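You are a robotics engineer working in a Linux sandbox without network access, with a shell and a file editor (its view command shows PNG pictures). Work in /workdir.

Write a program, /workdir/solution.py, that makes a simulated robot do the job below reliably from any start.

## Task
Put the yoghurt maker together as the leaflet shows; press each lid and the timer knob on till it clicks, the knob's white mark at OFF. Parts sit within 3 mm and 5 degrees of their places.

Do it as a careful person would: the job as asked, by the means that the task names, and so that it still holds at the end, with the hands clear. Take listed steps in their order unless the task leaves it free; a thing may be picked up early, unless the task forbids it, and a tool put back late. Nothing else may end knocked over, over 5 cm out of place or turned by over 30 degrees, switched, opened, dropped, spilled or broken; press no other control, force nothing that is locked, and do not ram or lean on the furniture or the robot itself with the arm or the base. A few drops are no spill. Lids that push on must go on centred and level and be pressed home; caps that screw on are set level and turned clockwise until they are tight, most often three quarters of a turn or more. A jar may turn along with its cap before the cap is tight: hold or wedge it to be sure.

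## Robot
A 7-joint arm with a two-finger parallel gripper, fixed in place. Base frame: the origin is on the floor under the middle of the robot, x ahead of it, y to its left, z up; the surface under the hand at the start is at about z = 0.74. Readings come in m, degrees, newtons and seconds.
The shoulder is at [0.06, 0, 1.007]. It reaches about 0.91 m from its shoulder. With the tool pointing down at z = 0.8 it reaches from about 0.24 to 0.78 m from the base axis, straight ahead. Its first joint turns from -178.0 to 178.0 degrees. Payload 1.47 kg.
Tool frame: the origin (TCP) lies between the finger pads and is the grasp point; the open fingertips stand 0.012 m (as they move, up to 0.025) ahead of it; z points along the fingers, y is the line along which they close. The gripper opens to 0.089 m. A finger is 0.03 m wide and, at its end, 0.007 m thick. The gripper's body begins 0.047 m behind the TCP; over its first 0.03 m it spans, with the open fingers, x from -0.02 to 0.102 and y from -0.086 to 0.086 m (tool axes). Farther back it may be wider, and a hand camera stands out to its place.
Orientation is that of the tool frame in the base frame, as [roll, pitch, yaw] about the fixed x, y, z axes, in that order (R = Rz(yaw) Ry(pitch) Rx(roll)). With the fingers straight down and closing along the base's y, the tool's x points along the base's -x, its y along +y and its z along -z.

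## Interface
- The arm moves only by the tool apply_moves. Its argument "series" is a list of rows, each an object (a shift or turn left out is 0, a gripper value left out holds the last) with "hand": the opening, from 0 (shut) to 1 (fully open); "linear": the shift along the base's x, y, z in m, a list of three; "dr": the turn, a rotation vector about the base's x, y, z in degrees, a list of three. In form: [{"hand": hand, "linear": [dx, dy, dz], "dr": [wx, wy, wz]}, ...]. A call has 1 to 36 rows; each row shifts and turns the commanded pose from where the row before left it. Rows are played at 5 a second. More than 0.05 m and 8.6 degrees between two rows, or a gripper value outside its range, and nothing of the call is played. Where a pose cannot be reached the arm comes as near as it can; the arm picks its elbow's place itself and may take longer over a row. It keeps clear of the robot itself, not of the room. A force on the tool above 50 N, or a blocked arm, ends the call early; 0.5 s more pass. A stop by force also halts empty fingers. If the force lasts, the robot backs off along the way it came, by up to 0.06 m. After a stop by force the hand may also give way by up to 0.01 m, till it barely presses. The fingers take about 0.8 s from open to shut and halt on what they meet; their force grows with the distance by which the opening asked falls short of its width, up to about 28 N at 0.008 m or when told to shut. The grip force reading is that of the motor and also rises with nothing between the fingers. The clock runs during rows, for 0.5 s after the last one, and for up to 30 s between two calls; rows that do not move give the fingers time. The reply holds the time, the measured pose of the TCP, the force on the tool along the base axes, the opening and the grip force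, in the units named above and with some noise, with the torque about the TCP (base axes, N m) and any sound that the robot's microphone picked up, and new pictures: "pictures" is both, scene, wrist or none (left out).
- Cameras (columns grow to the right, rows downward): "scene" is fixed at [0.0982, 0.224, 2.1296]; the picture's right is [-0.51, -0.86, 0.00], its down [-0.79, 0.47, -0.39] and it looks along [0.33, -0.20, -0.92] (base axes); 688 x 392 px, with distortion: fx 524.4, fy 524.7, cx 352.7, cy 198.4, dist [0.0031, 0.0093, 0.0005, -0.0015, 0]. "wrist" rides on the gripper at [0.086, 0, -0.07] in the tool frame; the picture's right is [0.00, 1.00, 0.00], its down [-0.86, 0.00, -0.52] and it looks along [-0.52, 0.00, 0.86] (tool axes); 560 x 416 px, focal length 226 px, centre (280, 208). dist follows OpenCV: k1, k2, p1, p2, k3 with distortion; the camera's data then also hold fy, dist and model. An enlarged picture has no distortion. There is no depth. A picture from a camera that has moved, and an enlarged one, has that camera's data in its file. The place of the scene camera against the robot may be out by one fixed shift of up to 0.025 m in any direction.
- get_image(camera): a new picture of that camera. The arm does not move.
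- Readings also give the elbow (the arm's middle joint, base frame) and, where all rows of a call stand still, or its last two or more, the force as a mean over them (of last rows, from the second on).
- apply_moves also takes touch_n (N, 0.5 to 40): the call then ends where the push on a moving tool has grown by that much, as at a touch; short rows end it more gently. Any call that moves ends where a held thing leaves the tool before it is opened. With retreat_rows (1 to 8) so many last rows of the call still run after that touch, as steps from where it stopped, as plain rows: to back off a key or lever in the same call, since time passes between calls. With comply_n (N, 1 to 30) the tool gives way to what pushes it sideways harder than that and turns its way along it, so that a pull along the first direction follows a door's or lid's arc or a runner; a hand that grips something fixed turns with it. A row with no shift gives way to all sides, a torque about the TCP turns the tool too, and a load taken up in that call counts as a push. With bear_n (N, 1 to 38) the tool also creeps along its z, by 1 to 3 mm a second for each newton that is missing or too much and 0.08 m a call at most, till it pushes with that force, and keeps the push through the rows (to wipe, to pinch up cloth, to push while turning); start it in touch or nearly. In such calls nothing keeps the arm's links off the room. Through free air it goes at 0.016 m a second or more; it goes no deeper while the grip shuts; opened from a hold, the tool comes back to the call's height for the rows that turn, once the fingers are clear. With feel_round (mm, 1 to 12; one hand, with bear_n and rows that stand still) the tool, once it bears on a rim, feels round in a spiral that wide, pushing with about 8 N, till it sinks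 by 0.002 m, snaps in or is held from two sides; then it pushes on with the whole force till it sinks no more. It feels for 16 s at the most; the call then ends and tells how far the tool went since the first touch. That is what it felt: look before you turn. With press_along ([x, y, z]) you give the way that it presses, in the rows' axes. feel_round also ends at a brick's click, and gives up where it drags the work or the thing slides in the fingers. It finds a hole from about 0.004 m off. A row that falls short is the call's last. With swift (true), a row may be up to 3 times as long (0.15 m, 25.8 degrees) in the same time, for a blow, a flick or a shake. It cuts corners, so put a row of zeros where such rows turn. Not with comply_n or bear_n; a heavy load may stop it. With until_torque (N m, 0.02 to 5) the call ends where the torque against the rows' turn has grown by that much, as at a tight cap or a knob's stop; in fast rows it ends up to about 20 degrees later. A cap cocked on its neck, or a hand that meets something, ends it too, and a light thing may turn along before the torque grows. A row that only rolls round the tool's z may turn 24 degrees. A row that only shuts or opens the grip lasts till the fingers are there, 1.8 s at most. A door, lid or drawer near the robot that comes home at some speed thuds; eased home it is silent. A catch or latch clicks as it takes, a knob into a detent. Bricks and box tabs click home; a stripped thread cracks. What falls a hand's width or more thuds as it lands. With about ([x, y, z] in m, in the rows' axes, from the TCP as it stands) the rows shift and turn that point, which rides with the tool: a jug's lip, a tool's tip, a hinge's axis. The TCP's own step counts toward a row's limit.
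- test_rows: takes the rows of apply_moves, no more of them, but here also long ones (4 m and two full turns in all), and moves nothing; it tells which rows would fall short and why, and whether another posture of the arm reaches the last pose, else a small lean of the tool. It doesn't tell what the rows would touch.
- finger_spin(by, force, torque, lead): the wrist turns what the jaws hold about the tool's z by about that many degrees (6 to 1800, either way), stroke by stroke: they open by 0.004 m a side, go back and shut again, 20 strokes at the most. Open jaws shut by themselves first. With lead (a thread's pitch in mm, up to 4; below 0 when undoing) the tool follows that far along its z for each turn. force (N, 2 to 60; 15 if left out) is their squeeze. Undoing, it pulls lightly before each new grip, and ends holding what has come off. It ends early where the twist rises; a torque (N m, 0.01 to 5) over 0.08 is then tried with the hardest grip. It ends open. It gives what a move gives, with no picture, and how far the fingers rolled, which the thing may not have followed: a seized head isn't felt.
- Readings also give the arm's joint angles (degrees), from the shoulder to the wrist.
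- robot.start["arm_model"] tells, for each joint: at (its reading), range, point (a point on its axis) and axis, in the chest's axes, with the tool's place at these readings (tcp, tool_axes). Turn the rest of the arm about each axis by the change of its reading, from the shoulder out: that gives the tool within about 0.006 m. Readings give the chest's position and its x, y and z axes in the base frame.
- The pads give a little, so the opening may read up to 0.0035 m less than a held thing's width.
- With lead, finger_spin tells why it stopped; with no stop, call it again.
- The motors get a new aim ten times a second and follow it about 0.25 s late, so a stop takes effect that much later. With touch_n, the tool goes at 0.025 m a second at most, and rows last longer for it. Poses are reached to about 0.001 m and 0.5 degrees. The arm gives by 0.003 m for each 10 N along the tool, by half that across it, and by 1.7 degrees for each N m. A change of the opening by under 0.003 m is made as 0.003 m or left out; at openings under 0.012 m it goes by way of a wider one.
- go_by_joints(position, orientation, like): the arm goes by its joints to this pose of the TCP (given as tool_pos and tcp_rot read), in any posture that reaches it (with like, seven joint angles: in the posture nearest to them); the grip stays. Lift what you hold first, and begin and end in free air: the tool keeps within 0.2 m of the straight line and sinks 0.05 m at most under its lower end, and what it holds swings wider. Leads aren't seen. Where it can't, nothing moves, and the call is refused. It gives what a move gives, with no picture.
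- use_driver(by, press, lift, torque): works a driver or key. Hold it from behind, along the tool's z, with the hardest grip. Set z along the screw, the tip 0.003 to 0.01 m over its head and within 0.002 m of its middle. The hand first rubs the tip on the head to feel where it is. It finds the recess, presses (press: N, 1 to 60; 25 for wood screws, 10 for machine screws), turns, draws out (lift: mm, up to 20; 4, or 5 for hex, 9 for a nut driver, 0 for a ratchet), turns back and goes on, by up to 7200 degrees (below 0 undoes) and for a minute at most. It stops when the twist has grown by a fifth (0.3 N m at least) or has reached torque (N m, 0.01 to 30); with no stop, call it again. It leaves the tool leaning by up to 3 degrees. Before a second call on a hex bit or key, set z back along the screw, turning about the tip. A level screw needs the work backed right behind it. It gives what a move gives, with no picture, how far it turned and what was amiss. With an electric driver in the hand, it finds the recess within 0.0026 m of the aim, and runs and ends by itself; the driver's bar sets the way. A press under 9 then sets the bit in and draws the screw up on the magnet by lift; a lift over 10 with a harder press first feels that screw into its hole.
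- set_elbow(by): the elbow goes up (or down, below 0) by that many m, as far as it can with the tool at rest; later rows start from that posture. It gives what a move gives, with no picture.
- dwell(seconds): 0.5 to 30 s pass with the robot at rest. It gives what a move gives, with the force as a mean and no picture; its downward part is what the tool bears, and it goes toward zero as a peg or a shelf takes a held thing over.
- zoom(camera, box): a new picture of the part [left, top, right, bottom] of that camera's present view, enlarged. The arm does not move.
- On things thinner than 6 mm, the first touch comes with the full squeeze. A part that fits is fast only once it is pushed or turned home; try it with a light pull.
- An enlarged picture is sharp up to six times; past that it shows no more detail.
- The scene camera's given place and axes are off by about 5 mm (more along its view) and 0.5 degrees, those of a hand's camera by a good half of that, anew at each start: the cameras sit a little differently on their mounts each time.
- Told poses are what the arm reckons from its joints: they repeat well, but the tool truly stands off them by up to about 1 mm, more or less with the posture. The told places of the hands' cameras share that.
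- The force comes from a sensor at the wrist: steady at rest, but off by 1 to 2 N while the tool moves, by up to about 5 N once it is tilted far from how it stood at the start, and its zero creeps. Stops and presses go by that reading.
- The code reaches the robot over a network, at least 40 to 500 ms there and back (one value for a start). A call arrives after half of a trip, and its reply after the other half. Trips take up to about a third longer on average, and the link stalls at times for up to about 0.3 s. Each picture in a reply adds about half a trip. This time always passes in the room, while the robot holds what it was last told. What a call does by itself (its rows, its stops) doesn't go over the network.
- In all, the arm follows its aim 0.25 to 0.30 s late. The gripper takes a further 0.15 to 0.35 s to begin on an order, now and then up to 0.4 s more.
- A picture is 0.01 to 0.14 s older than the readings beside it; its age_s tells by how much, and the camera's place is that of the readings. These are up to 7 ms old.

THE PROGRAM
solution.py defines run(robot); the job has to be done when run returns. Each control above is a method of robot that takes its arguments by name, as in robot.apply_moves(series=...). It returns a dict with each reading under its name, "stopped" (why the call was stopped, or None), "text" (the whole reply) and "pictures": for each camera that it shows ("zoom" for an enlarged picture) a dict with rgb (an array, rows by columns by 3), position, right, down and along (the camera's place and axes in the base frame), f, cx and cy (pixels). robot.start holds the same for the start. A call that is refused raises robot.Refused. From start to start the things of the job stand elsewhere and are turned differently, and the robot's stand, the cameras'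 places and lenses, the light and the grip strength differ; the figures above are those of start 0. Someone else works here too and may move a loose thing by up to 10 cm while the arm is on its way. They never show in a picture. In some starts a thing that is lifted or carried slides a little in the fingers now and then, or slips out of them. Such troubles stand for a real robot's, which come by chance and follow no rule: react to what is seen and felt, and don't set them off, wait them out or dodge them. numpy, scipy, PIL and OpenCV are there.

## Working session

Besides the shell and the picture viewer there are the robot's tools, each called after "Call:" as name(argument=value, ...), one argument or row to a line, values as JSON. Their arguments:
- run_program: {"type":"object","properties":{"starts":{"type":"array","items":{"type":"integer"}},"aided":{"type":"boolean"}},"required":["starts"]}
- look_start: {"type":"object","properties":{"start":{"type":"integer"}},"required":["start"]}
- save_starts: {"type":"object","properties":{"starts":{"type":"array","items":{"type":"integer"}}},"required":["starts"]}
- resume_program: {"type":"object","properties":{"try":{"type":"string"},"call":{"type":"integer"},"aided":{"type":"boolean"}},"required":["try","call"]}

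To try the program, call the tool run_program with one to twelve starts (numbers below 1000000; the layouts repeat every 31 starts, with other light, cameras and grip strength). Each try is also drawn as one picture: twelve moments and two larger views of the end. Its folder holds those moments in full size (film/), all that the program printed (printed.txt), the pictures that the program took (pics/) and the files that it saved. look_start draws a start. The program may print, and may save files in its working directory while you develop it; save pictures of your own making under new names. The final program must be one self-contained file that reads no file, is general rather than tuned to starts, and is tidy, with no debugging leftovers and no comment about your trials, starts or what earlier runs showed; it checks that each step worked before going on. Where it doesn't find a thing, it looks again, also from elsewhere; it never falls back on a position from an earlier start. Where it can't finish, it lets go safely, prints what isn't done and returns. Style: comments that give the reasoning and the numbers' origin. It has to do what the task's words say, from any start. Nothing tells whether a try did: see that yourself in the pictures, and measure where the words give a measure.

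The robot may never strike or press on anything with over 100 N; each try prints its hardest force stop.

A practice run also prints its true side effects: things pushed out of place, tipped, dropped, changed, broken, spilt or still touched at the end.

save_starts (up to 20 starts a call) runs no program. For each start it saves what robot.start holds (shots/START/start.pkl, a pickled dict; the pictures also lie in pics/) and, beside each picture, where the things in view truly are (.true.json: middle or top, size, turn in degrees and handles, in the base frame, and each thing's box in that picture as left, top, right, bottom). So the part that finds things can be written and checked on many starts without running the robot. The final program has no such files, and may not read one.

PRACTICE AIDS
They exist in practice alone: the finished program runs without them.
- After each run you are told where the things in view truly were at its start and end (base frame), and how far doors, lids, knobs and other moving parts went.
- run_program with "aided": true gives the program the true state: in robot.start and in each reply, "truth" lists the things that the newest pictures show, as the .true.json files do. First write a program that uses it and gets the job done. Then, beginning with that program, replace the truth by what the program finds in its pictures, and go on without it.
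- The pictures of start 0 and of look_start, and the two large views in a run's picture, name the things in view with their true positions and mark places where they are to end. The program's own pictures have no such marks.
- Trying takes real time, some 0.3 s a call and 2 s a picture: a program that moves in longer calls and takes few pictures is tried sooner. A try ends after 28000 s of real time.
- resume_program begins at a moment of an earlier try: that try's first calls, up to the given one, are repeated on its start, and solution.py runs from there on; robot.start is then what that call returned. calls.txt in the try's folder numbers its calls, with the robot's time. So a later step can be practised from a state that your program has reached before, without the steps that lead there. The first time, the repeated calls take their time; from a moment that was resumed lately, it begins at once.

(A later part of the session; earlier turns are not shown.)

```bash
cd /workdir && cat src/e_job.py
```

```text
# ------------------------------------------------------------------ the job

# The base as the survey finds it, then the task's figures for a hand camera's mount.
CALIBRATION_SPREAD = [10 * MM, 10 * MM, 5 * MM, 3] + [3 * MM] * 3 + [0.4] * 3
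# Where the survey looks from: (x, y, height over the table, twist, tilt).
SURVEYS = ([(0.47, -0.32, 0.38, 0, 22), (0.50, 0.0, 0.38, 0, 22), (0.47, 0.32, 0.38, 0, 22)],
           [(0.50, -0.42, 0.33, -70, 10), (0.40, -0.15, 0.36, 0, 12), (0.62, 0.0, 0.33, 0, 20),
            (0.40, 0.15, 0.36, 0, 12), (0.50, 0.42, 0.33, 70, 10)])
# Per part, in mm over its seat: where it pauses for the last look (clear of what
# it could catch on), and how far short of the seat a touch still means "in".
ENTRY = {RACK: (25, 8), JAR: (32, 10), LID: (18, 4), DOME: (20, 4), KNOB: (20, 4)}
# Lids and jars have no room for a steep hand; the knob goes on beside the dome.
STEEPEST = {RACK: 60, JAR: 20, LID: 20, DOME: 60, KNOB: 0}
PRESS_LIMIT = 46.0      # push fits take up to 45 N; the robot stops at 50


class Job:
    def __init__(self, robot):
        self.arm = Arm(robot)
        self.lens = robot.start["pictures"]["wrist"]
        self.mount = np.zeros(6)
        self.table = TABLE_GUESS
        self.table_colour = None
        self.base = None
        self.leaflet = None
        self.top_view = None
        self.loose = []         # (kind, pose) of what stands on the table
        self.fitted = []        # (kind, pose in the base's frame) of what is in place
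        self.holding = None     # the kind of part in the fingers,
        self.held = None        # its pose in the tool's frame,
        self.seen_held = None   # and that pose as the last free fit gave it
        self.undone = []

    # -------------------------------------------------------------- looking

    def wide_view(self):
        return Picture(self.arm.photo(), self.mount, self.arm.gap, self.table_colour)

    def close_view(self, point, radius):
        """An enlarged picture round a point; the camera is sharp up to six times."""
        size, focal = np.array(self.lens["rgb"].shape[1::-1]), self.lens["f"]
        seen = CAMERA_AXES @ (carry(np.linalg.inv(self.arm.pose), point) - CAMERA_PLACE - self.mount[:3])
        half = size / 2 * np.clip(focal * radius / seen[2] / (size[1] / 2), 1 / 6, 1)
        middle = np.clip([self.lens["cx"], self.lens["cy"]] + focal * seen[:2] / seen[2], half, size - half)
        data = self.arm.zoom(np.concatenate([middle - half, middle + half]))
        return Picture(data, self.mount, self.arm.gap, self.table_colour)

    def view_of(self, kind, pose, margin):
        """A picture filled by what is fitted of a part; pixels under 0.2 mm gain nothing."""
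        radius, low, high = (RACK_RADIUS / MM, 0, 40) if kind is RACK else (
            kind.outline[1][0], kind.outline[0][1], kind.outline[-1][1])
        size = 1.25 * np.hypot(radius, (high - low) / 2) * MM + margin
        return self.close_view(carry(pose, UP * (low + high) / 2 * MM), max(size, 42 * MM))

    def calibrate(self, base, pictures):
        """Finds the camera's mount, the base and the table's height in one fit.

        Turning the hand shows the mount's sideways error, tilting it the error
        along the fingers, and the survey's wide steps its roll.
        """
        rim, views = carry(base, [0.025, 0, RIM_EDGE]), list(pictures)
        ray = CAMERA_AXES[2] - 0.25 * CAMERA_AXES[1]    # through the clear upper part of the picture
        for twist, tilt in ((125, -5), (55, 22), (-55, -5), (-125, 5)):
            axes = hand_axes(bearing(rim) + twist, tilt)
            self.arm.go(self.arm.within_reach(make_pose(rim - axes @ (CAMERA_PLACE + 0.27 * ray), axes)))
            views += [self.close_view(rim, 0.15), self.close_view(carry(base, SPINDLE), 0.05)]
        base, mount, support, words = fit_base(views, base, self.mount, CALIBRATION_SPREAD)
        note("calibrate", base[:3, 3] / MM, yaw_of(base), mount[:3] / MM, mount[3:], support, words)
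        if support < 0.5 or words < 8:
            raise Trouble("the base's rim and dial did not fit their model")
        self.base, self.mount, self.table = base, mount, base[2, 3]

    def survey(self, attempt):
        """Looks over the whole table; every other attempt does so from other places."""
        poses = [make_pose([x, y, self.table + height], hand_axes(bearing(np.array([x, y])) + twist, tilt))
                 for x, y, height, twist, tilt in SURVEYS[attempt % len(SURVEYS)]]
        if self.arm.pose[1, 3] > 0:
            poses.reverse()
        self.arm.rise(self.table + 0.34)
        self.arm.unfold(poses[0])
        self.arm.opening = FULL_GAP
        pictures = []
        for pose in poses:
            self.arm.go(pose)
            pictures.append(self.wide_view())
        if self.base is None:
            self.table_colour = np.median([p.table_colour for p in pictures], axis=0)
        base = TopView(pictures, self.table).find_base()
        if base is None and self.base is None:
            raise Trouble("the base was not found")
        if base is not None and (self.base is None or np.abs(carry(base, [-SPINDLE, SPINDLE])
                                                             - carry(self.base, [-SPINDLE, SPINDLE])).max() > 12 * MM):
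            self.calibrate(base, pictures)
        self.top_view = TopView(pictures, self.table)
        self.leaflet = self.top_view.find_leaflet(self.base)
        self.loose = [(kind, pose) for kind in KINDS
                      for pose in self.top_view.find(kind, kind.count - self.count(kind), self.base)]
        note("survey", [k.name for k, _ in self.loose], self.leaflet.ravel() if self.leaflet is not None else None)

    def locate(self, kind, guess, reach):
        """The exact pose of a part that stands upright near the guess, and the picture of it."""
        picture = self.view_of(kind, guess, reach)
        pose, support = fit_outline(picture, kind, guess, [reach, reach, 0, 0, 0, 5 * (kind is RACK)],
                                    reach=reach)
        note("locate", kind.name, (pose - guess)[:3, 3] / MM, support)
        keep(picture, kind, guess, pose)
        if support < 0.55:
            raise Trouble(f"the {kind.name} is not where it was seen")
        if kind is KNOB:
            pose = read_mark(picture, pose)
            if pose is None:
                raise Trouble("the knob's mark can't be read")
        return pose, picture

    def fit_held(self, picture):
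        """Between flat pads a part can only slide along them and swing about the line between them."""
        spread = [2 * MM, 0.3 * MM, 3 * MM, 0, 5, 3 * (self.holding is RACK)]
        pose, support = fit_outline(picture, self.holding, picture.tool @ self.seen_held,
                                    spread, picture.tool[:3, :3])
        keep(picture, self.holding, picture.tool @ self.seen_held, pose)
        return np.linalg.inv(picture.tool) @ pose, support

    def check_hold(self):
        """Follows the held part if it has moved in the fingers; returns the tool's pose."""
        kind = self.holding
        if self.arm.gap < kind.width - 5 * MM:
            raise Trouble(f"the {kind.name} has left the fingers")
        picture = self.view_of(kind, self.arm.pose @ self.held, 8 * MM)
        seen, support = self.fit_held(picture)
        note("hold", kind.name, (seen - self.seen_held)[:3, 3] / MM, turn_between(seen, self.seen_held), support, self.arm.gap / MM)
        audit(kind, picture.tool, self.held)
        if support > 0.85 and np.linalg.norm((seen - self.seen_held)[:3, 3]) > (3 if kind is DOME else 1) * MM:
            note("MOVED IN HAND")
            self.held, self.seen_held = seen @ np.linalg.inv(self.seen_held) @ self.held, seen
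        return picture.tool

    def sight_base(self):
        """Measures the base, and the rack in it, from where the hand is; returns the tool's pose.

        The arm's reckoning differs by a millimetre between postures, and the rack
        has as much play, so this is done just before each part goes in.
        """
        picture = self.close_view(carry(self.base, [0.015, 0, RIM_EDGE]), 0.135)
        if self.holding in (RACK, LID):
            picture.hide(self.holding, picture.tool @ self.held)
        for kind, pose in self.fitted:
            if kind is LID:
                picture.hide(kind, self.base @ pose)
        base, support = fit_outline(picture, None, self.base, [4 * MM, 4 * MM, 1 * MM, 0, 0, 0])
        note("base", (base - self.base)[:3, 3] / MM, support)
        keep(picture, None, self.base, base)
        if support < 0.5:
            raise Trouble("the base is not where it was seen")
        self.base = base
        if self.holding in (JAR, LID):
            guess = base @ self.fitted[0][1]
            rack, support = fit_outline(picture, RACK, guess, [2 * MM, 2 * MM, 0.5 * MM, 0, 0, 2], reach=3 * MM)
            note("rack", (rack - guess)[:3, 3] / MM, wrap(yaw_of(rack) - yaw_of(guess)), support)
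            if support < 0.5:
                raise Trouble("the rack is not where it was set")
            self.fitted[0] = RACK, np.linalg.inv(base) @ rack
        return picture.tool

    def sight_dial(self):
        """The same for the knob, from the words printed round the spindle."""
        picture = self.close_view(carry(self.base, SPINDLE), 0.05)
        if self.holding:
            picture.hide(self.holding, picture.tool @ self.held)
        base, _, _, words = fit_base([picture], self.base, self.mount,
                                     [4 * MM, 4 * MM, 0.3 * MM, 1] + [0] * 6, 6 * MM)
        note("dial", (carry(base, SPINDLE) - carry(self.base, SPINDLE)) / MM, yaw_of(base) - yaw_of(self.base), words)
        if words < 2:
            raise Trouble("the dial is not where it was seen")
        self.base = base
        return picture.tool

    # -------------------------------------------------------------- moving

    def count(self, kind):
        return sum(other is kind for other, _ in self.fitted)

    def room(self, *without):
        parts = self.loose + [(kind, self.base @ pose) for kind, pose in self.fitted]
        return Room(self.base, self.leaflet,
                    [(kind, pose) for kind, pose in parts if not any(pose is other for other in without)])

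    def safe_height(self):
        """For the fingertips, or the foot of what they carry."""
        return self.room().safe_height

    def travel(self, goal):
        """To a pose above the parts. Far out, the hand moves only radially, to miss the leaflet."""
        def pulled_in(pose):
            way = np.append(pose[:2, 3] - SHOULDER, 0)
            return shifted(pose, way * min(0, 0.62 / np.linalg.norm(way) - 1))

        if apart(self.arm.pose, goal) > 0.1:
            for far in (self.arm.pose, goal):
                if apart(far, pulled_in(far)) > 0.08:
                    self.arm.go(pulled_in(far))
        self.arm.go(goal)

    def lower(self, distance, step=5 * MM, force=5):
        """Straight down till a touch; tells whether the way was free. The noise is 1 to 2 N."""
        return self.arm.shift(-UP * distance, step, touch_n=force)

    def look_down_on(self, kind, part):
        for tilt in range(0, 61, 5):
            hover = shifted(grip_pose(kind, part, 0, tilt), UP * (self.safe_height() - self.table))
            if self.arm.spare_reach(hover) > 12 * MM:
                break
        self.arm.opening = FULL_GAP
        self.travel(self.arm.within_reach(hover))
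        return self.locate(kind, part, 15 * MM)[0]

    # -------------------------------------------------------------- handling

    def take(self, kind, part, hand):
        """Picks a part up, looking again on the way down in case it has been moved."""
        grip = np.linalg.inv(part) @ hand
        lift = self.safe_height() - part[2, 3]
        over = kind.height - kind.tips + 12 * MM
        self.arm.opening = kind.width + OPEN_TO_TAKE
        self.travel(shifted(hand, UP * lift))
        if not self.lower(lift - over):
            raise Trouble("the hand met something on its way down")
        pose, picture = self.locate(kind, part, 8 * MM)
        self.arm.nudge(picture.tool, shifted(pose @ grip, UP * over))
        if not self.lower(over):
            raise Trouble(f"the fingers landed on the {kind.name}")
        pose, picture = self.locate(kind, pose, 3 * MM)
        self.arm.grip(kind.width - 10 * MM)     # the full force comes at 8 mm
        if not -4 * MM < self.arm.gap - kind.width < 2 * MM:
            raise Trouble(f"the fingers did not close on the {kind.name}")
        pose, picture = self.locate(kind, pose, 3 * MM)
        self.holding = kind
        self.held = self.seen_held = np.linalg.inv(picture.tool) @ pose
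        note("held", (self.held - np.linalg.inv(grip))[:3, 3] / MM)
        self.seen_held = self.fit_held(picture)[0]
        self.loose = [(k, p) for k, p in self.loose if p is not part]
        if not self.arm.shift(UP * lift, 0.02):
            raise Trouble(f"lifting the {kind.name} failed ({self.arm.stopped})")
        self.check_hold()

    def hand_for(self, goal, height=0.0):
        return shifted(goal @ np.linalg.inv(self.held), UP * height)

    def foot_height(self):
        return (self.arm.pose @ self.held)[2, 3]

    def land(self, goal):
        """Lowers the held part till it touches; returns how far above the goal that was.

        The last stretch is slow, because a hard landing springs the arm outward.
        """
        if self.foot_height() - goal[2, 3] < 4 * MM or self.lower(self.foot_height() - goal[2, 3] - 3 * MM, 2 * MM, 4):
            self.lower(8 * MM, 0.7 * MM, 3)
        return self.foot_height() - goal[2, 3]

    def let_go(self):
        self.arm.grip(self.holding.width + OPEN_TO_LEAVE)
        self.holding = None

    def set_down(self, goal):
        """Stands the held part on the table."""
        kind, lift = self.holding, self.safe_height() - goal[2, 3]
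        self.travel(self.hand_for(goal, lift))
        self.arm.nudge(self.check_hold(), self.hand_for(goal, lift))
        if not self.lower(lift - 25 * MM) or self.land(goal) > 10 * MM:
            raise Trouble(f"something lies where the {kind.name} was to stand")
        self.let_go()
        self.loose.append((kind, goal))
        self.arm.shift(UP * lift, 0.02)

    def place_of(self, kind):
        """Where the next part of this kind belongs, in the base's frame; far holes come first."""
        if kind is RACK:
            return upright(UP * BOWL_FLOOR)
        if kind is DOME:
            return upright(UP * DOME_LEDGE)
        if kind is KNOB:
            return upright([SPINDLE[0], 0, KNOB_SEAT], OFF_BEARING)
        hole = hole_middles(self.fitted[0][1])[(2, 3, 1, 4, 0)[self.count(kind)]]
        return upright(hole + UP * LID_SEAT * (kind is LID))

    def set_in(self, spin):
        """Lowers the held part into its place, turned by `spin`, and lets go."""
        kind = self.holding
        entry, tolerance = np.array(ENTRY[kind]) * MM
        sight = self.sight_dial if kind is KNOB else self.sight_base

        def goal():
            return self.base @ self.place_of(kind) @ spin

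        lift = self.safe_height() - goal()[2, 3]
        self.travel(self.hand_for(goal(), lift))
        tool = self.check_hold()
        self.arm.nudge(tool if kind is RACK else sight(), self.hand_for(goal(), lift))   # a rack hides the rim
        if not self.lower(lift - entry):
            raise Trouble(f"the {kind.name} met something on its way down")
        tool = self.check_hold()
        self.arm.nudge(tool if kind is DOME else sight(), self.hand_for(goal(), entry))  # so does a low dome
        middle = self.arm.pose[:3, 3]
        # The fits have about 1 mm of play; if it catches on the edge, try round about.
        for offset in np.vstack([np.zeros(3), 1.3 * MM * circle(4), 2.6 * MM * circle(7)]):
            if offset.any():
                self.arm.shift(UP * 4 * MM)
                self.arm.shift((middle + offset - self.arm.pose[:3, 3]) * [1, 1, 0])
            short = self.land(goal())
            note("touch", offset / MM, (self.arm.pose @ self.held - goal())[:3, 3] / MM, self.arm.force)
            if short < tolerance:
                break
        else:
            raise Trouble(f"the {kind.name} won't go in")
        self.check_hold()
        self.let_go()
        pose = goal()
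        self.fitted.append((kind, self.place_of(kind)))
        if kind in (LID, KNOB) and not self.press_home(kind, pose):
            self.undone.append(f"a {kind.name} is on but has not clicked")
        self.arm.rise(self.safe_height() + 30 * MM, 0.02)

    def press_home(self, kind, pose):
        """Presses with the shut fingertips, since a held part slides in the fingers before it clicks."""
        top, yaw = carry(pose, UP * kind.height), yaw_of(self.arm.pose)
        for tilt in range(0, 21, 5):
            axes = hand_axes(yaw, tilt)
            hand = make_pose(top - axes @ [-13 * MM * (tilt > 0), 0, fingertip(0)], axes)
            if self.arm.spare_reach(shifted(hand, UP * 15 * MM)) > 6 * MM:
                break
        self.arm.shift(UP * (kind.height + 15 * MM), 0.015)
        self.arm.grip(0.0)
        self.arm.go(shifted(hand, UP * 15 * MM))
        self.lower(20 * MM, 2 * MM)
        note("tips", tilt, (self.arm.pose - hand)[:3, 3] / MM)
        clicks, pushed = self.arm.clicks, np.zeros(3)
        while self.arm.clicks == clicks and self.arm.force[2] < PRESS_LIMIT and pushed[2] > -0.04:
            # The arm bends outward under load and would drag the work along, so
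            # each step also yields to the sideways force.
            step = self.arm.force * [0.3 * MM, 0.3 * MM, 0] - UP * 2 * MM
            if not self.arm.shift(step, 1.2 * MM):
                break
            pushed += step
            note("press", (self.arm.pose - hand)[:3, 3] / MM, self.arm.force, self.arm.clicks - clicks)
        self.arm.shift(-pushed, 4 * MM)
        return self.arm.clicks > clicks

    # -------------------------------------------------------------- the steps

    def free_spots(self, kind, near, room):
        """Bare places on the table that an upright hand reaches, the roomiest and nearest first."""
        cells, margin = GRID[::7, ::7].reshape(-1, 2), self.top_view.margin[::7, ::7].ravel()
        distance = np.linalg.norm(cells - SHOULDER, axis=1)
        spots = [np.append(cell, self.table)
                 for cell in cells[(distance > 0.3) & (distance < 0.6) & (margin > kind.radius + 0.06)]]
        spots.sort(key=lambda spot: 0.05 * np.linalg.norm(spot - near[:3, 3])
                   - min(room.clearance(spot[None]) - kind.radius, 0.09))
        return spots[:40:8]

    def move_aside(self, kind, part, room):
        """Stands a part where an upright hand can take it; tells whether a grip for that exists."""
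        for spot in self.free_spots(kind, part, self.room()):
            # The knob is also turned to how it will sit, which the wrist can then always manage.
            goal = upright(spot, yaw_of(self.base) + OFF_BEARING)
            plan = plan_grip(self.arm, kind, part, goal, room, 65, 72 if kind is KNOB else 5)
            if plan:
                note("ASIDE", kind.name, part[:2, 3], spot[:2], lean_of(plan[0]), twist_of(plan[0]))
                self.take(kind, part, plan[0])
                self.set_down(plan[1])
                return True
        return False

    def fit_one(self, kind):
        """Fits the nearest loose part of this kind, or makes that possible."""
        parts = [pose for other, pose in self.loose if other is kind]
        if not parts:
            raise Trouble(f"no {kind.name} was found on the table")
        part = min(parts, key=lambda pose: np.linalg.norm(pose[:2, 3] - SHOULDER))
        part[:] = self.look_down_on(kind, part)
        goal = self.base @ self.place_of(kind)
        plan = plan_grip(self.arm, kind, part, goal, self.room(part), STEEPEST[kind], kind.period)
        if plan:
            note("PLAN", kind.name, part[:2, 3], lean_of(plan[0]), twist_of(plan[0]))
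            self.take(kind, part, plan[0])
            self.set_in(np.linalg.inv(goal) @ plan[1])
        elif not self.move_aside(kind, part, self.room(part)):
            neighbours = [(k, p) for k, p in self.loose if p is not part]
            for other, pose in sorted(neighbours, key=lambda n: apart(n[1], part) - n[0].radius)[:3]:
                pose[:] = self.look_down_on(other, pose)
                if self.move_aside(other, pose, self.room(pose)):
                    return
            raise Trouble(f"the hand can't get at the {kind.name}")

    def free_hand(self):
        """Backs away upward, and stands whatever is still held on the table."""
        if self.holding and self.arm.gap < self.holding.width - 5 * MM:
            self.holding = None
        if not self.holding:
            self.arm.grip(max(self.arm.opening, self.arm.gap + OPEN_TO_LEAVE))
            self.arm.rise(self.safe_height() + 30 * MM, 0.02)
            return
        self.arm.shift(UP * max(0, self.safe_height() - self.foot_height()), 0.02)
        self.check_hold()
        room, yaw = self.room(), yaw_of(np.linalg.inv(self.held))
        goals = [upright(spot, bearing(spot) + twist - yaw)
                 for spot in self.free_spots(self.holding, self.arm.pose, room) for twist in (0, -60, 60)]
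        self.set_down(max(goals, key=lambda goal: min(
            hand_clearance(self.arm, room, self.hand_for(goal), FULL_GAP), 20 * MM)))

    def assemble(self):
        for kind in KINDS:
            failures, fresh = 0, False
            while self.count(kind) < kind.count:
                try:
                    if not fresh:
                        if failures and self.base is not None:
                            self.free_hand()
                        self.survey(failures // 2)
                        fresh = True
                    self.fit_one(kind)
                except Trouble as why:
                    print("TROUBLE", why)
                    failures, fresh = failures + 1, False
                    if failures > 5:
                        return
        self.arm.rise(1.0)
        self.wide_view()
```

```bash
cd /workdir/runs && ls; cat 010_start0/out.txt; cat 010_start0/printed.txt; ls 010_start0
```

```text
002_start0
003_start0
004_start3
005_start0
005_start1
005_start11
005_start13
005_start14
005_start15
005_start2
005_start4
005_start5
005_start6
005_start8
005_start9
006_start7
007_start7
008_start7
009_start7
010_start0
010_start1
010_start2
010_start9
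[19] calibrate [629.63  19.79 739.63] 179.99 [-0.41 -0.57 -4.16] [0.05 0.25 0.15] 0.92 37
[19] survey ['rack', 'jar', 'jar', 'jar', 'jar', 'jar', 'lid', 'lid', 'lid', 'lid', 'lid', 'dome', 'knob'] [ 0.84 -0.19  0.83  0.21]
[21] locate rack [ 0.27 -0.89 -0.  ] 1.0
[21] PLAN rack [ 0.7  -0.22] 0.0 0.0
[24] locate rack [-0.03  0.42 -0.  ] 0.97
[27] locate rack [ 0.37 -0.08  0.  ] 0.96
[29] locate rack [0.05 0.14 0.  ] 0.97
[29] held [-0.16 -0.2   0.56]
[31] hold rack [-0.09 -0.    0.13] [-0.   -0.08 -0.03] 0.97 16.0
[31]   truth [ 1.13 -0.39 -0.5 ] 0
[33] hold rack [-0.13 -0.03  0.1 ] [-0.   -0.22  0.03] 0.97 16.0
[33]   truth [ 0.51  0.21 -0.31] 0
[36] hold rack [ 0.01 -0.04  0.  ] [-0.    0.01  0.06] 0.97 16.0
[36]   truth [ 0.53  0.06 -0.5 ] 0
[37] base [-0.5  -0.04  0.04] 1.0
[40] touch [0. 0. 0.] [ 0.57 -0.41 -0.23] [-0.1  0.2  0.3]
[41] hold rack [-0.57  0.03  0.15] [-0.   -0.94  0.05] 0.97 16.0
[41]   truth [ 0.59 -0.47 -0.17] 0
[51] survey ['jar', 'jar', 'jar', 'jar', 'jar', 'lid', 'lid', 'lid', 'lid', 'lid', 'dome', 'knob'] [ 0.83 -0.11  0.84  0.22]
[53] locate jar [-3.1 -0.2 -0. ] 0.94
[53] PLAN jar [ 0.36 -0.06] 0.0 0.0
[56] locate jar [-0.2   0.06  0.  ] 0.97
[59] locate jar [-0.16 -0.12  0.  ] 0.88
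[61] locate jar [0.24 0.32 0.  ] 0.96
[61] held [-0.65 -0.16  0.29]
[63] hold jar [-0.24 -0.01 -0.07] [ 0.   -0.35  0.  ] 0.97 54.1
[63]   truth [ 1.27 -0.06 -0.44] 0
[65] hold jar [-5.36  0.01 -1.52] [-0.   -4.28 -0.  ] 0.32 54.1
[65]   truth [ 0.6  -0.26 -1.31] 0
[66] base [0.01 0.06 0.06] 0.95
[66] rack [ 0.89 -0.6  -0.11] 0.08 0.96
[69] hold jar [ 0.66  0.04 -0.88] [-0.    1.79 -0.  ] 0.4 54.1
[69]   truth [ 0.43  0.03 -1.09] 0
[70] base [-0.28  0.36  0.51] 0.98
[70] rack [ 0.14 -0.07 -0.27] 0.01 0.94
[72] touch [0. 0. 0.] [ 0.48 -0.41 16.32] [ 0.   0.3 -0.8]
[75] touch [1.3 0.  0. ] [ 0.86  0.13 17.62] [ 0.1  0.1 -0.8]
[79] touch [0.  1.3 0. ] [ 0.16  0.83 -0.78] [0.1 0.2 0.8]
[80] hold jar [4.11 0.45 1.13] [-0.    0.67  0.  ] 0.21 54.1
[80]   truth [ 1.09 -0.08 -0.78] 0
[84] locate jar [-0.63 -0.22 -0.  ] 1.0
[84] PLAN jar [ 0.53 -0.21] 0.0 -30.0
[87] locate jar [-0.22  0.11  0.  ] 0.93
[90] locate jar [ 0.1 -0.2 -0. ] 0.89
[92] locate jar [0.01 0.33 0.  ] 0.94
[92] held [-0.29 -0.33  0.3 ]
TROUBLE lifting the jar failed (stopped in row 7: the held thing left the tool; the commanded pose is now the measured one)
[102] survey ['jar', 'jar', 'jar', 'jar', 'lid', 'lid', 'lid', 'lid', 'lid', 'dome', 'knob'] [ 0.84 -0.19  0.84  0.22]
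[104] locate jar [-0.26 -4.36  0.  ] 1.0
[104] PLAN jar [ 0.5 -0.3] 10.0 0.0
[107] locate jar [-0.21  0.17 -0.  ] 0.99
[110] locate jar [ 0.23 -0.16 -0.  ] 0.94
[112] locate jar [ 0.16  0.33 -0.  ] 0.94
[112] held [-0.64 -0.26 -0.37]
[114] hold jar [-0.18  0.05  0.22] [-0.    0.16 -0.  ] 0.98 54.1
[114]   truth [ 0.57 -0.29 -0.47] 0
[116] hold jar [-0.04 -0.06  1.38] [0.  2.6 0. ] 0.53 54.1
[116]   truth [ 1.35  0.02 -0.69] 0
[117] base [ 0.11 -0.98 -1.17] 0.95
[117] rack [0.11 0.96 0.38] -0.04 0.91
[120] hold jar [ 0.76 -0.25  0.22] [-0.    4.56 -0.  ] 0.32 54.1
[120]   truth [ 0.66  0.05 -0.35] 0
[121] base [-0.16 -0.37  0.36] 1.0
[121] rack [ 0.07  0.11 -0.07] 0.03 0.9
[124] touch [0. 0. 0.] [-0.42 -0.37  0.3 ] [-0.2  0.3  0.6]
[125] hold jar [ 1.64 -0.37  1.89] [ 0.   -1.68  0.  ] 0.2 54.1
[125]   truth [ 1.2   0.1  -0.14] 0
[129] locate jar [  3.47 -11.61  -0.  ] 0.21
TROUBLE the jar is not where it was seen
[142] survey ['jar', 'jar', 'jar', 'lid', 'lid', 'lid', 'lid', 'lid', 'dome', 'knob'] [ 0.83 -0.19  0.83  0.23]
[144] locate jar [  3.56 -12.1   -0.  ] 0.2
TROUBLE the jar is not where it was seen
[157] survey ['jar', 'jar', 'jar', 'lid', 'lid', 'lid', 'lid', 'lid', 'dome', 'knob'] [ 0.83 -0.19  0.83  0.21]
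[159] locate jar [  3.49 -12.07   0.  ] 0.17
TROUBLE the jar is not where it was seen
[168] survey ['jar', 'jar', 'jar', 'lid', 'lid', 'lid', 'lid', 'lid', 'dome', 'knob'] [ 0.85 -0.19  0.84  0.22]
[170] locate jar [  3.73 -11.6   -0.  ] 0.2
TROUBLE the jar is not where it was seen
[179] survey ['jar', 'jar', 'jar', 'lid', 'lid', 'lid', 'lid', 'lid', 'dome', 'knob'] [ 0.83 -0.18  0.84  0.22]
[181] locate jar [  4.07 -11.56  -0.  ] 0.24
TROUBLE the jar is not where it was seen
cal.pkl
calls.txt
film
film.png
keep.pkl
log.txt
out.txt
pics
printed.txt
rec.pkl
solution.py
```

```bash
cd /workdir/runs && for s in 1 2 9; do echo == $s; grep -E "TROUBLE|TRUTH OFF|MOVED|ASIDE|PLAN|survey" 010_start$s/out.txt; grep -c snap 010_start$s/log.txt; done; tail -40 010_start9/out.txt
```

```text
== 1
[19] survey ['rack', 'jar', 'jar', 'jar', 'jar', 'jar', 'lid', 'lid', 'lid', 'lid', 'lid', 'dome', 'knob'] [ 0.83 -0.23  0.83  0.11]
[22] PLAN rack [ 0.8  -0.41] 40.0 0.0
[32]   TRUTH OFF [ 1.66 -0.37  1.66] 0
[35]   TRUTH OFF [1.58 1.25 1.45] 0
[38]   TRUTH OFF [1.21 0.93 1.9 ] 0
TROUBLE the base is not where it was seen
[41]   TRUTH OFF [1.12 1.4  2.09] 0
[43]   TRUTH OFF [0.29 1.27 2.68] 0
[57] survey ['rack', 'jar', 'jar', 'jar', 'jar', 'jar', 'lid', 'lid', 'lid', 'lid', 'lid', 'dome', 'knob'] [ 0.83 -0.23  0.83  0.17]
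[59] PLAN rack [0.36 0.46] 0.0 -25.0
[69]   TRUTH OFF [ 2.35  0.11 -0.39] 0
[74]   TRUTH OFF [ 1.95  0.07 -0.96] 0
[89] survey ['jar', 'jar', 'jar', 'jar', 'jar', 'lid', 'lid', 'lid', 'lid', 'lid', 'dome', 'knob'] [ 0.83 -0.23  0.83  0.17]
[91] PLAN jar [ 0.41 -0.02] 0.0 0.0
[101]   TRUTH OFF [ 2.34  0.29 -0.48] 0
[107]   TRUTH OFF [ 1.98 -0.37  0.14] 0
[116] PLAN jar [ 0.46 -0.3 ] 0.0 0.0
[141] PLAN jar [ 0.36 -0.4 ] 0.0 0.0
[153]   TRUTH OFF [0.43 1.02 2.4 ] 0
[157]   TRUTH OFF [0.03 0.7  2.72] 0
[162]   TRUTH OFF [0.63 0.73 2.63] 0
[166] PLAN jar [ 0.57 -0.27] 0.0 0.0
[182]   TRUTH OFF [ 2.2  -0.31 -0.1 ] 0
[187]   TRUTH OFF [ 1.96 -0.48 -0.12] 0
[192] PLAN jar [ 0.53 -0.52] 5.0 0.0
TROUBLE the jar is not where it was seen
[205] survey ['jar', 'lid', 'lid', 'lid', 'lid', 'lid', 'dome', 'knob'] [ 0.83 -0.23  0.83  0.17]
[207] PLAN jar [ 0.58 -0.46] 5.0 0.0
[238] survey ['lid', 'lid', 'lid', 'lid', 'lid', 'dome', 'knob'] [ 0.83 -0.22  0.83  0.17]
[240] PLAN lid [0.38 0.07] 0.0 0.0
[252]   TRUTH OFF [ 0.93 -0.42 -0.58] 1
[256]   TRUTH OFF [ 2.11 -0.26 -0.76] 0
[276] PLAN lid [0.4  0.18] 0.0 0.0
[286]   TRUTH OFF [ 1.96  0.61 -0.09] 0
[297]   TRUTH OFF [ 1.96 -1.09 -0.28] 0
[314] PLAN lid [0.41 0.32] 0.0 0.0
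[354] PLAN lid [0.58 0.39] 0.0 40.0
[366]   TRUTH OFF [ 2.28  0.25 -0.58] 0
[393] PLAN lid [0.69 0.38] 15.0 19.96
[415]   TRUTH OFF [ 1.91 -0.57  0.66] 0
TROUBLE a move ended early (out of reach)
TROUBLE a move ended early (out of reach)
[465] survey ['dome', 'knob'] [ 0.83 -0.24  0.83  0.18]
[467] PLAN dome [0.63 0.22] 0.0 0.0
TROUBLE a move ended early (out of reach)
TROUBLE a move ended early (out of reach)
[527] survey ['knob'] [ 0.83 -0.24  0.83  0.18]
[529] PLAN knob [ 0.42 -0.16] 0.0 100.0
[546]   TRUTH OFF [ 0.04 -0.97 -0.36] 1
6
== 2
[19] survey ['rack', 'jar', 'jar', 'jar', 'jar', 'jar', 'lid', 'lid', 'lid', 'lid', 'lid', 'dome', 'knob'] [ 0.84 -0.21  0.83  0.21]
[21] PLAN rack [ 0.69 -0.24] 0.0 -30.0
[51] survey ['jar', 'jar', 'jar', 'jar', 'jar', 'lid', 'lid', 'lid', 'lid', 'lid', 'dome', 'knob'] [ 0.84 -0.21  0.83  0.21]
[53] PLAN jar [ 0.35 -0.3 ] 0.0 0.0
[78] PLAN jar [ 0.46 -0.18] 0.0 0.0
[103] PLAN jar [ 0.36 -0.4 ] 0.0 0.0
[128] PLAN jar [ 0.52 -0.34] 0.0 0.0
TROUBLE the jar is not where it was seen
[141] survey ['jar', 'jar', 'lid', 'lid', 'lid', 'lid', 'lid', 'dome', 'knob'] [ 0.83 -0.21  0.83  0.21]
[143] PLAN jar [ 0.5  -0.29] 5.0 0.0
[169] ASIDE jar [ 0.69 -0.48] [ 0.55 -0.34] 25.0 0.0
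[190] PLAN jar [ 0.55 -0.34] 0.0 0.0
[202]   TRUTH OFF [ 0.79 -0.61  0.3 ] 1
[221] survey ['lid', 'lid', 'lid', 'lid', 'lid', 'dome', 'knob'] [ 0.84 -0.21  0.83  0.21]
[223] PLAN lid [0.35 0.09] 0.0 0.0
[262] PLAN lid [0.42 0.22] 0.0 0.0
[298] PLAN lid [0.37 0.37] 0.0 0.0
[335] PLAN lid [0.5  0.37] 0.0 85.0
[378] ASIDE dome [0.68 0.32] [0.38 0.29] 10.0 0.0
[399] ASIDE lid [0.76 0.49] [0.34 0.52] 45.0 0.0
[420] PLAN lid [0.34 0.52] 0.0 0.0
TROUBLE a move ended early (out of reach)
TROUBLE a move ended early (out of reach)
[491] survey ['dome', 'knob'] [ 0.83 -0.21  0.83  0.18]
[493] PLAN dome [0.38 0.29] 0.0 0.0
[513]   TRUTH OFF [ 1.9  -0.76 -0.51] 0
TROUBLE a move ended early (out of reach)
TROUBLE a move ended early (out of reach)
[553] survey ['knob'] [ 0.83 -0.21  0.83  0.18]
[555] PLAN knob [ 0.41 -0.03] 0.0 100.0
6
== 9
[20] survey ['rack', 'jar', 'jar', 'jar', 'jar', 'jar', 'lid', 'lid', 'lid', 'lid', 'lid', 'dome', 'knob'] [ 0.85 -0.19  0.82  0.07]
[22] PLAN rack [ 0.66 -0.23] 0.0 0.0
[52] survey ['jar', 'jar', 'jar', 'jar', 'jar', 'lid', 'lid', 'lid', 'lid', 'lid', 'dome', 'knob'] [ 0.85 -0.19  0.82  0.07]
[54] PLAN jar [ 0.36 -0.11] 0.0 0.0
[79] PLAN jar [ 0.4  -0.31] 0.0 0.0
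[104] PLAN jar [ 0.5  -0.35] 0.0 0.0
[129] PLAN jar [ 0.56 -0.48] 5.0 0.0
[155] ASIDE jar [ 0.86 -0.31] [ 0.61 -0.23] 45.0 0.0
[176] PLAN jar [ 0.61 -0.23] 0.0 0.0
[207] survey ['lid', 'lid', 'lid', 'lid', 'lid', 'dome', 'knob'] [ 0.84 -0.19  0.81  0.08]
[209] PLAN lid [0.46 0.13] 0.0 0.0
[250] PLAN lid [0.52 0.26] 0.0 120.0
[287] PLAN lid [0.44 0.39] 0.0 0.0
[327] PLAN lid [0.56 0.43] 0.0 0.0
[367] PLAN lid [0.68 0.45] 20.0 29.94
[409] survey ['dome', 'knob'] [ 0.84 -0.19  0.82  0.06]
[411] PLAN dome [0.69 0.26] 5.0 0.0
[423]   TRUTH OFF [0.94 0.03 3.24] 0
[427]   TRUTH OFF [ 1.   -0.12  3.49] 0
TROUBLE the dome won't go in
[467]   TRUTH OFF [ 1.37 -0.44  3.4 ] 0
[469]   TRUTH OFF [ 1.24 -0.48  3.12] 0
[483] survey ['dome', 'knob'] [ 0.85 -0.19  0.82  0.06]
[485] PLAN dome [ 0.57 -0.25] 0.0 0.0
TROUBLE lifting the dome failed (stopped in row 7: the held thing left the tool; the commanded pose is now the measured one)
[507] survey ['dome', 'knob'] [ 0.84 -0.19  0.83  0.23]
[509] PLAN dome [ 0.59 -0.25] 0.0 0.0
[529] MOVED IN HAND
[539] survey ['knob'] [ 0.8  -0.05  0.84  0.23]
[541] ASIDE knob [ 0.44 -0.04] [ 0.38 -0.15] 0.0 -10.0
[561] ASIDE knob [ 0.38 -0.15] [ 0.3  -0.23] 0.0 -20.0
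TROUBLE something lies where the knob was to stand
[585] survey ['knob'] [ 0.8  -0.05  0.79  0.13]
TROUBLE the knob is not where it was seen
[600] survey ['knob'] [ 0.83 -0.19  0.84  0.23]
TROUBLE the knob is not where it was seen
[615] survey ['knob'] [ 0.84 -0.19  0.83  0.23]
TROUBLE the knob is not where it was seen
[626] survey ['knob'] [ 0.8  -0.05  0.8   0.13]
TROUBLE the knob is not where it was seen
[637] survey ['knob'] [ 0.8  -0.05  0.8   0.13]
TROUBLE the knob is not where it was seen
5
[529] hold dome [-3.6  -0.09  0.32] [ 0.   -2.25  0.  ] 0.87 31.2
[529]   truth [ 1.37 -0.66  0.58] 0
[529] MOVED IN HAND
[539] survey ['knob'] [ 0.8  -0.05  0.84  0.23]
[541] locate knob [-1.2   0.74  0.  ] 0.94
[541] ASIDE knob [ 0.44 -0.04] [ 0.38 -0.15] 0.0 -10.0
[544] locate knob [-0.21  0.17 -0.  ] 0.97
[547] locate knob [-0.25  0.1  -0.  ] 0.91
[549] locate knob [-0.12 -0.4  -0.  ] 0.83
[549] held [-0.09  0.14 -0.24]
[551] hold knob [ 0.    0.02 -0.02] [-0.    0.09  0.  ] 0.97 28.1
[551]   truth [ 0.96 -0.43  0.28] 0
[553] hold knob [-0.13  0.04  0.33] [-0.    0.83  0.  ] 0.61 28.1
[553]   truth [ 0.75  0.1  -0.05] 0
[561] locate knob [ 0.36 -0.37  0.  ] 0.93
[561] ASIDE knob [ 0.38 -0.15] [ 0.3  -0.23] 0.0 -20.0
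[564] locate knob [-0.35  0.56 -0.  ] 0.98
[567] locate knob [-0.26 -0.24 -0.  ] 0.91
[569] locate knob [ 0.04  0.05 -0.  ] 0.81
[569] held [-0.37  0.15  0.24]
[571] hold knob [-0.    0.02 -0.02] [-0.    0.08 -0.  ] 0.81 28.1
[571]   truth [ 0.37 -0.19  0.44] 0
[573] hold knob [-0.07  0.01  0.27] [-0.    0.91 -0.  ] 0.58 28.1
[573]   truth [ 0.08 -0.5   0.99] 0
TROUBLE something lies where the knob was to stand
[585] survey ['knob'] [ 0.8  -0.05  0.79  0.13]
[587] locate knob [-0.51  0.88  0.  ] 0.46
TROUBLE the knob is not where it was seen
[600] survey ['knob'] [ 0.83 -0.19  0.84  0.23]
[602] locate knob [-0.05  0.54  0.  ] 0.47
TROUBLE the knob is not where it was seen
[615] survey ['knob'] [ 0.84 -0.19  0.83  0.23]
[617] locate knob [-0.13  0.79  0.  ] 0.45
TROUBLE the knob is not where it was seen
[626] survey ['knob'] [ 0.8  -0.05  0.8   0.13]
[628] locate knob [-0.26  0.89  0.  ] 0.45
TROUBLE the knob is not where it was seen
[637] survey ['knob'] [ 0.8  -0.05  0.8   0.13]
[639] locate knob [0.26 1.34 0.  ] 0.46
TROUBLE the knob is not where it was seen
```

```bash
cd /workdir/runs && sed -n '84,104p' 010_start0/log.txt | cut -c1-420; echo; sed -n '486,500p' 010_start9/log.txt | cut -c1-420; echo; grep -B3 -A3 -E "^(43[6-9]|44[0-9]) " 010_start1/log.txt | cut -c1-450 | head -40
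```

```text
84 zoom
85 apply {'n': 6, 'd': [-0.6, -0.0, 0.4], 'h': 74.0} t=141.3 p=[0.5318, -0.209, 0.9286] F=[0.3, 0.2, 0.0] gap=0.074 q=[1, 12, -26, 110, 6, 59, 26] 
86 apply {'touch_n': 5, 'n': 18, 'd': [0.0, 0.0, -85.2], 'h': 74.0} t=145.8 p=[0.5317, -0.2089, 0.844] F=[0.2, 0.3, 0.2] gap=0.074 q=[-1, 19, -24, 116, 11, 47, 22] 
87 zoom
88 apply {'n': 1, 'd': [-0.2, -1.2, -0.4], 'h': 74.0} t=147.3 p=[0.5311, -0.2101, 0.8433] F=[0.2, 0.4, 0.4] gap=0.074 q=[-1, 19, -24, 116, 11, 47, 22] 
89 apply {'touch_n': 5, 'n': 9, 'd': [0.0, 0.0, -44.0], 'h': 74.0} t=149.9 p=[0.5315, -0.2103, 0.7997] F=[0.0, 0.0, 0.2] gap=0.074 q=[-2, 24, -23, 117, 14, 41, 20] 
90 zoom
91 apply {'n': 1, 'd': [0.0, 0.0, 0.0], 'h': 44.0} t=152.1 p=[0.5315, -0.2104, 0.8] F=[0.1, 0.2, 0.6] gap=0.0541 q=[-2, 24, -23, 117, 14, 41, 20] mean force: [-0.01, 0.04, 0.33]
92 zoom
93 apply {'n': 7, 'd': [0.0, 0.0, 129.2], 'h': 44.0} t=154.8 p=[0.5318, -0.2102, 0.9295] F=[0.1, 0.2, -0.1] gap=0.044 q=[0, 12, -26, 110, 6, 60, 26] heard: thud / stopped in row 7: the held thing left the tool; the commanded pose is now the measured one
94 apply {'n': 1, 'd': [0.0, 0.0, 0.0], 'h': 52.0} t=156.3 p=[0.5318, -0.2101, 0.9295] F=[0.0, 0.2, 0.1] gap=0.052 q=[0, 12, -26, 110, 6, 60, 26] mean force: [-0.02, 0.2, 0.06]
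95 apply {'n': 6, 'd': [0.0, 0.0, 150.1], 'h': 52.0} t=158.3 p=[0.5315, -0.21, 1.0785] F=[0.1, 0.3, -0.3] gap=0.052 q=[-1, 8, -26, 89, 4, 83, 27] 
96 go_by {'position': [0.47, -0.32, 1.119634392146064], 'orientation': [180.0, -21.999999999999993, -37.97160376105041], 'like': [-37.9716037610504, 10.0, 0.0, 100.0, 0.0, 80.0, -0.0]} t=160.1 p=[0.4696, -0.3202, 1.1194] F=[-0.3, 0.4, 0.1] gap=0.052 q=[-37, -9, -1, 109, 0, 58, 0] 
97 apply {'n': 1, 'd': [0.4, 0.2, 0.2], 'h': 88.8} t=161.7 p=[0.4702, -0.3195, 1.12] F=[0.0, 0.1, 0.4] gap=0.0887 q=[-36, -9, -1, 109, 0, 58, 0] 
98 get_image
99 apply {'n': 10, 'd': [29.8, 319.5, -0.4], 'h': 88.8} t=165.0 p=[0.5002, 0.0003, 1.1197] F=[-0.3, 0.1, 0.3] gap=0.0887 q=[-18, -26, 14, 123, 9, 59, -6] 
100 get_image
101 apply {'n': 10, 'd': [-30.2, 319.7, -0.1], 'h': 88.8} t=168.3 p=[0.4691, 0.3201, 1.1191] F=[-0.2, 0.0, -0.3] gap=0.0887 q=[0, -11, 34, 109, 9, 58, -6] 
102 get_image
103 apply {'n': 18, 'd': [35.1, -620.6, -189.9], 'h': 88.8} t=174.2 p=[0.5051, -0.302, 0.9294] F=[-0.1, 0.3, 0.0] gap=0.0887 q=[-33, 15, -1, 105, 0, 61, 0] 
104 zoom

486 apply {'n': 1, 'd': [-1.1, 0.2, 0.6], 'h': 51.0} t=802.7 p=[0.5712, -0.2541, 0.9742] F=[-0.2, -0.1, -0.6] gap=0.0509 q=[-29, 20, 3, 91, -1, 70, 1] 
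487 apply {'touch_n': 5, 'n': 20, 'd': [0.0, 0.0, -97.7], 'h': 51.0} t=807.6 p=[0.5709, -0.2539, 0.8759] F=[0.1, -0.3, -0.2] gap=0.0509 q=[-31, 24, 6, 100, -3, 56, 2] 
488 zoom
489 apply {'n': 1, 'd': [0.5, -0.1, -0.4], 'h': 51.0} t=809.2 p=[0.5723, -0.2531, 0.8754] F=[0.3, 0.5, -0.1] gap=0.0509 q=[-31, 25, 6, 100, -3, 56, 2] 
490 apply {'touch_n': 5, 'n': 7, 'd': [0.0, 0.0, -31.0], 'h': 51.0} t=811.5 p=[0.5718, -0.254, 0.8443] F=[-0.2, -0.3, -0.5] gap=0.0509 q=[-31, 27, 5, 102, -3, 52, 2] 
491 zoom
492 apply {'n': 1, 'd': [0.0, 0.0, 0.0], 'h': 21.0} t=813.5 p=[0.5719, -0.2541, 0.8447] F=[-0.4, -0.4, 0.4] gap=0.0312 q=[-31, 27, 5, 102, -3, 52, 2] mean force: [-0.23, -0.33, -0.26]
493 zoom
494 apply {'n': 7, 'd': [0.0, 0.0, 128.7], 'h': 21.0} t=816.4 p=[0.5718, -0.2538, 0.9736] F=[0.0, -0.1, -0.7] gap=0.0209 q=[-31, 20, 5, 90, -2, 70, 1] heard: thud / stopped in row 7: the held thing left the tool; the commanded pose is now the measured one
495 apply {'n': 1, 'd': [0.0, 0.0, 0.0], 'h': 28.9} t=817.9 p=[0.5719, -0.2537, 0.974] F=[0.0, -0.2, -0.4] gap=0.0289 q=[-31, 20, 5, 90, -2, 70, 1] mean force: [0.04, -0.21, -0.23]
496 apply {'n': 4, 'd': [0.0, 0.0, 106.6], 'h': 28.9} t=819.6 p=[0.5714, -0.2536, 1.0801] F=[-0.5, -0.3, -0.8] gap=0.0289 q=[-30, 20, 5, 72, -2, 88, 1] 
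497 go_by {'position': [0.5, -0.42, 1.0706007939146696], 'orientation': [-180.0, -10.000000000000002, -113.66778014613037], 'like': [-43.66778014613036, 10.0, 0.0, 100.0, 0.0, 80.0, 70.0]} t=822.0 p=[0.4996, -0.4208, 1.0706] F=[-0.2, -0.1, -0.3] gap=0.0289 q=[-30, 26, -14, 67, -4, 84, 71] 
498 apply {'n': 1, 'd': [0.4, 0.8, 0.0], 'h': 88.8} t=823.7 p=[0.5007, -0.4194, 1.0703] F=[-0.1, -0.3, -0.5] gap=0.0889 q=[-30, 26, -14, 68, -3, 84, 71] 
499 get_image
500 apply {'n': 14, 'd': [-100.7, 269.4, 30.3], 'h': 88.8} t=827.9 p=[0.4001, -0.1494, 1.1002] F=[-0.3, 0.0, -0.3] gap=0.0889 q=[-16, -31, -6, 127, -4, 72, 4] 

433 get_image
434 apply {'n': 10, 'd': [-30.1, 319.4, -0.6], 'h': 88.8} t=732.4 p=[0.47, 0.3203, 1.1194] F=[0.1, -0.6, 0.0] gap=0.0888 q=[0, -11, 34, 109, 9, 58, -6] 
435 get_image
436 apply {'n': 15, 'd': [256.7, -251.4, -118.7], 'h': 88.8} t=737.2 p=[0.7261, 0.0679, 1.0005] F=[-0.3, -0.6, 0.1] gap=0.0888 q=[-5, 44, 24, 52, -20, 85, -116] 
437 zoom
438 zoom
439 apply {'n': 12, 'd': [50.6, -61.5, -15.5], 'h': 88.8} t=740.0 p=[0.7361, 0.0538, 0.9958] F=[-0.3, -0.5, 0.0] gap=0.0888 q=[0, 59, 20, 23, -16, 99, -106] out of reach, approached as far as the arm can: row 4 (row 4: the arm is stretched; short by 0.008 m and 7.0 degrees)
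440 apply {'n': 1, 'd': [0.0, 0.0, 0.0], 'h': 88.8} t=741.0 p=[0.7361, 0.0538, 0.9961] F=[0.2, -0.3, -0.1] gap=0.0888 q=[0, 59, 20, 23, -16, 99, -106] mean force: [0.24, -0.43, 0.03]
441 apply {'n': 3, 'd': [0.0, 0.0, 83.8], 'h': 88.8} t=742.1 p=[0.7348, 0.0538, 0.9995] F=[0.4, -0.3, -0.1] gap=0.0888 q=[0, 59, 20, 23, -16, 100, -107] out of reach, approached as far as the arm can: row 1 (row 1: the arm is stretched; short by 0.025 m and 0.0 degrees)
442 go_by {'position': [0.47, 0.32, 1.1198943065974545], 'orientation': [180.0, -21.999999999999993, 37.97160376105041], 'like': [37.9716037610504, 10.0, 0.0, 100.0, 0.0, 80.0, -0.0]} t=745.5 p=[0.47, 0.3206, 1.12] F=[0.1, -0.6, 0.2] gap=0.0888 q=[36, -9, 2, 109, 0, 58, 0] 
443 apply {'n': 1, 'd': [0.0, -0.6, -0.1], 'h': 88.8} t=746.6 p=[0.47, 0.32, 1.12] F=[0.0, -0.5, 0.2] gap=0.0888 q=[36, -9, 2, 109, 1, 58, -1] 
444 get_image
445 apply {'n': 10, 'd': [30.0, -320.0, -0.1], 'h': 88.8} t=750.1 p=[0.5003, -0.0017, 1.1194] F=[0.0, -0.3, 0.0] gap=0.0888 q=[18, -25, -14, 123, -9, 60, 7] 
446 get_image
447 apply {'n': 9, 'd': [-30.3, -318.3, 0.5], 'h': 88.8} t=753.2 p=[0.469, -0.3195, 1.1205] F=[0.1, -0.3, 0.1] gap=0.0888 q=[0, -11, -34, 109, -9, 58, 6] 
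448 get_image
449 apply {'n': 26, 'd': [258.0, 388.0, -119.8], 'h': 88.8} t=760.0 p=[0.7271, 0.0688, 1.0007] F=[0.1, 0.0, 0.3] gap=0.0888 q=[14, 42, -14, 53, 5, 82, -126] 
450 zoom
451 zoom
452 apply {'n': 12, 'd': [49.9, -62.8, -15.7], 'h': 88.8} t=763.1 p=[0.7366, 0.0542, 0.9963] F=[0.3, -0.6, 0.5] gap=0.0888 q=[6, 56, -5, 28, 5, 96, -111] out of reach, approached as far as the arm can: row 4 (row 4: the arm is stretched; short by 0.009 m and 7.0 degrees)
```

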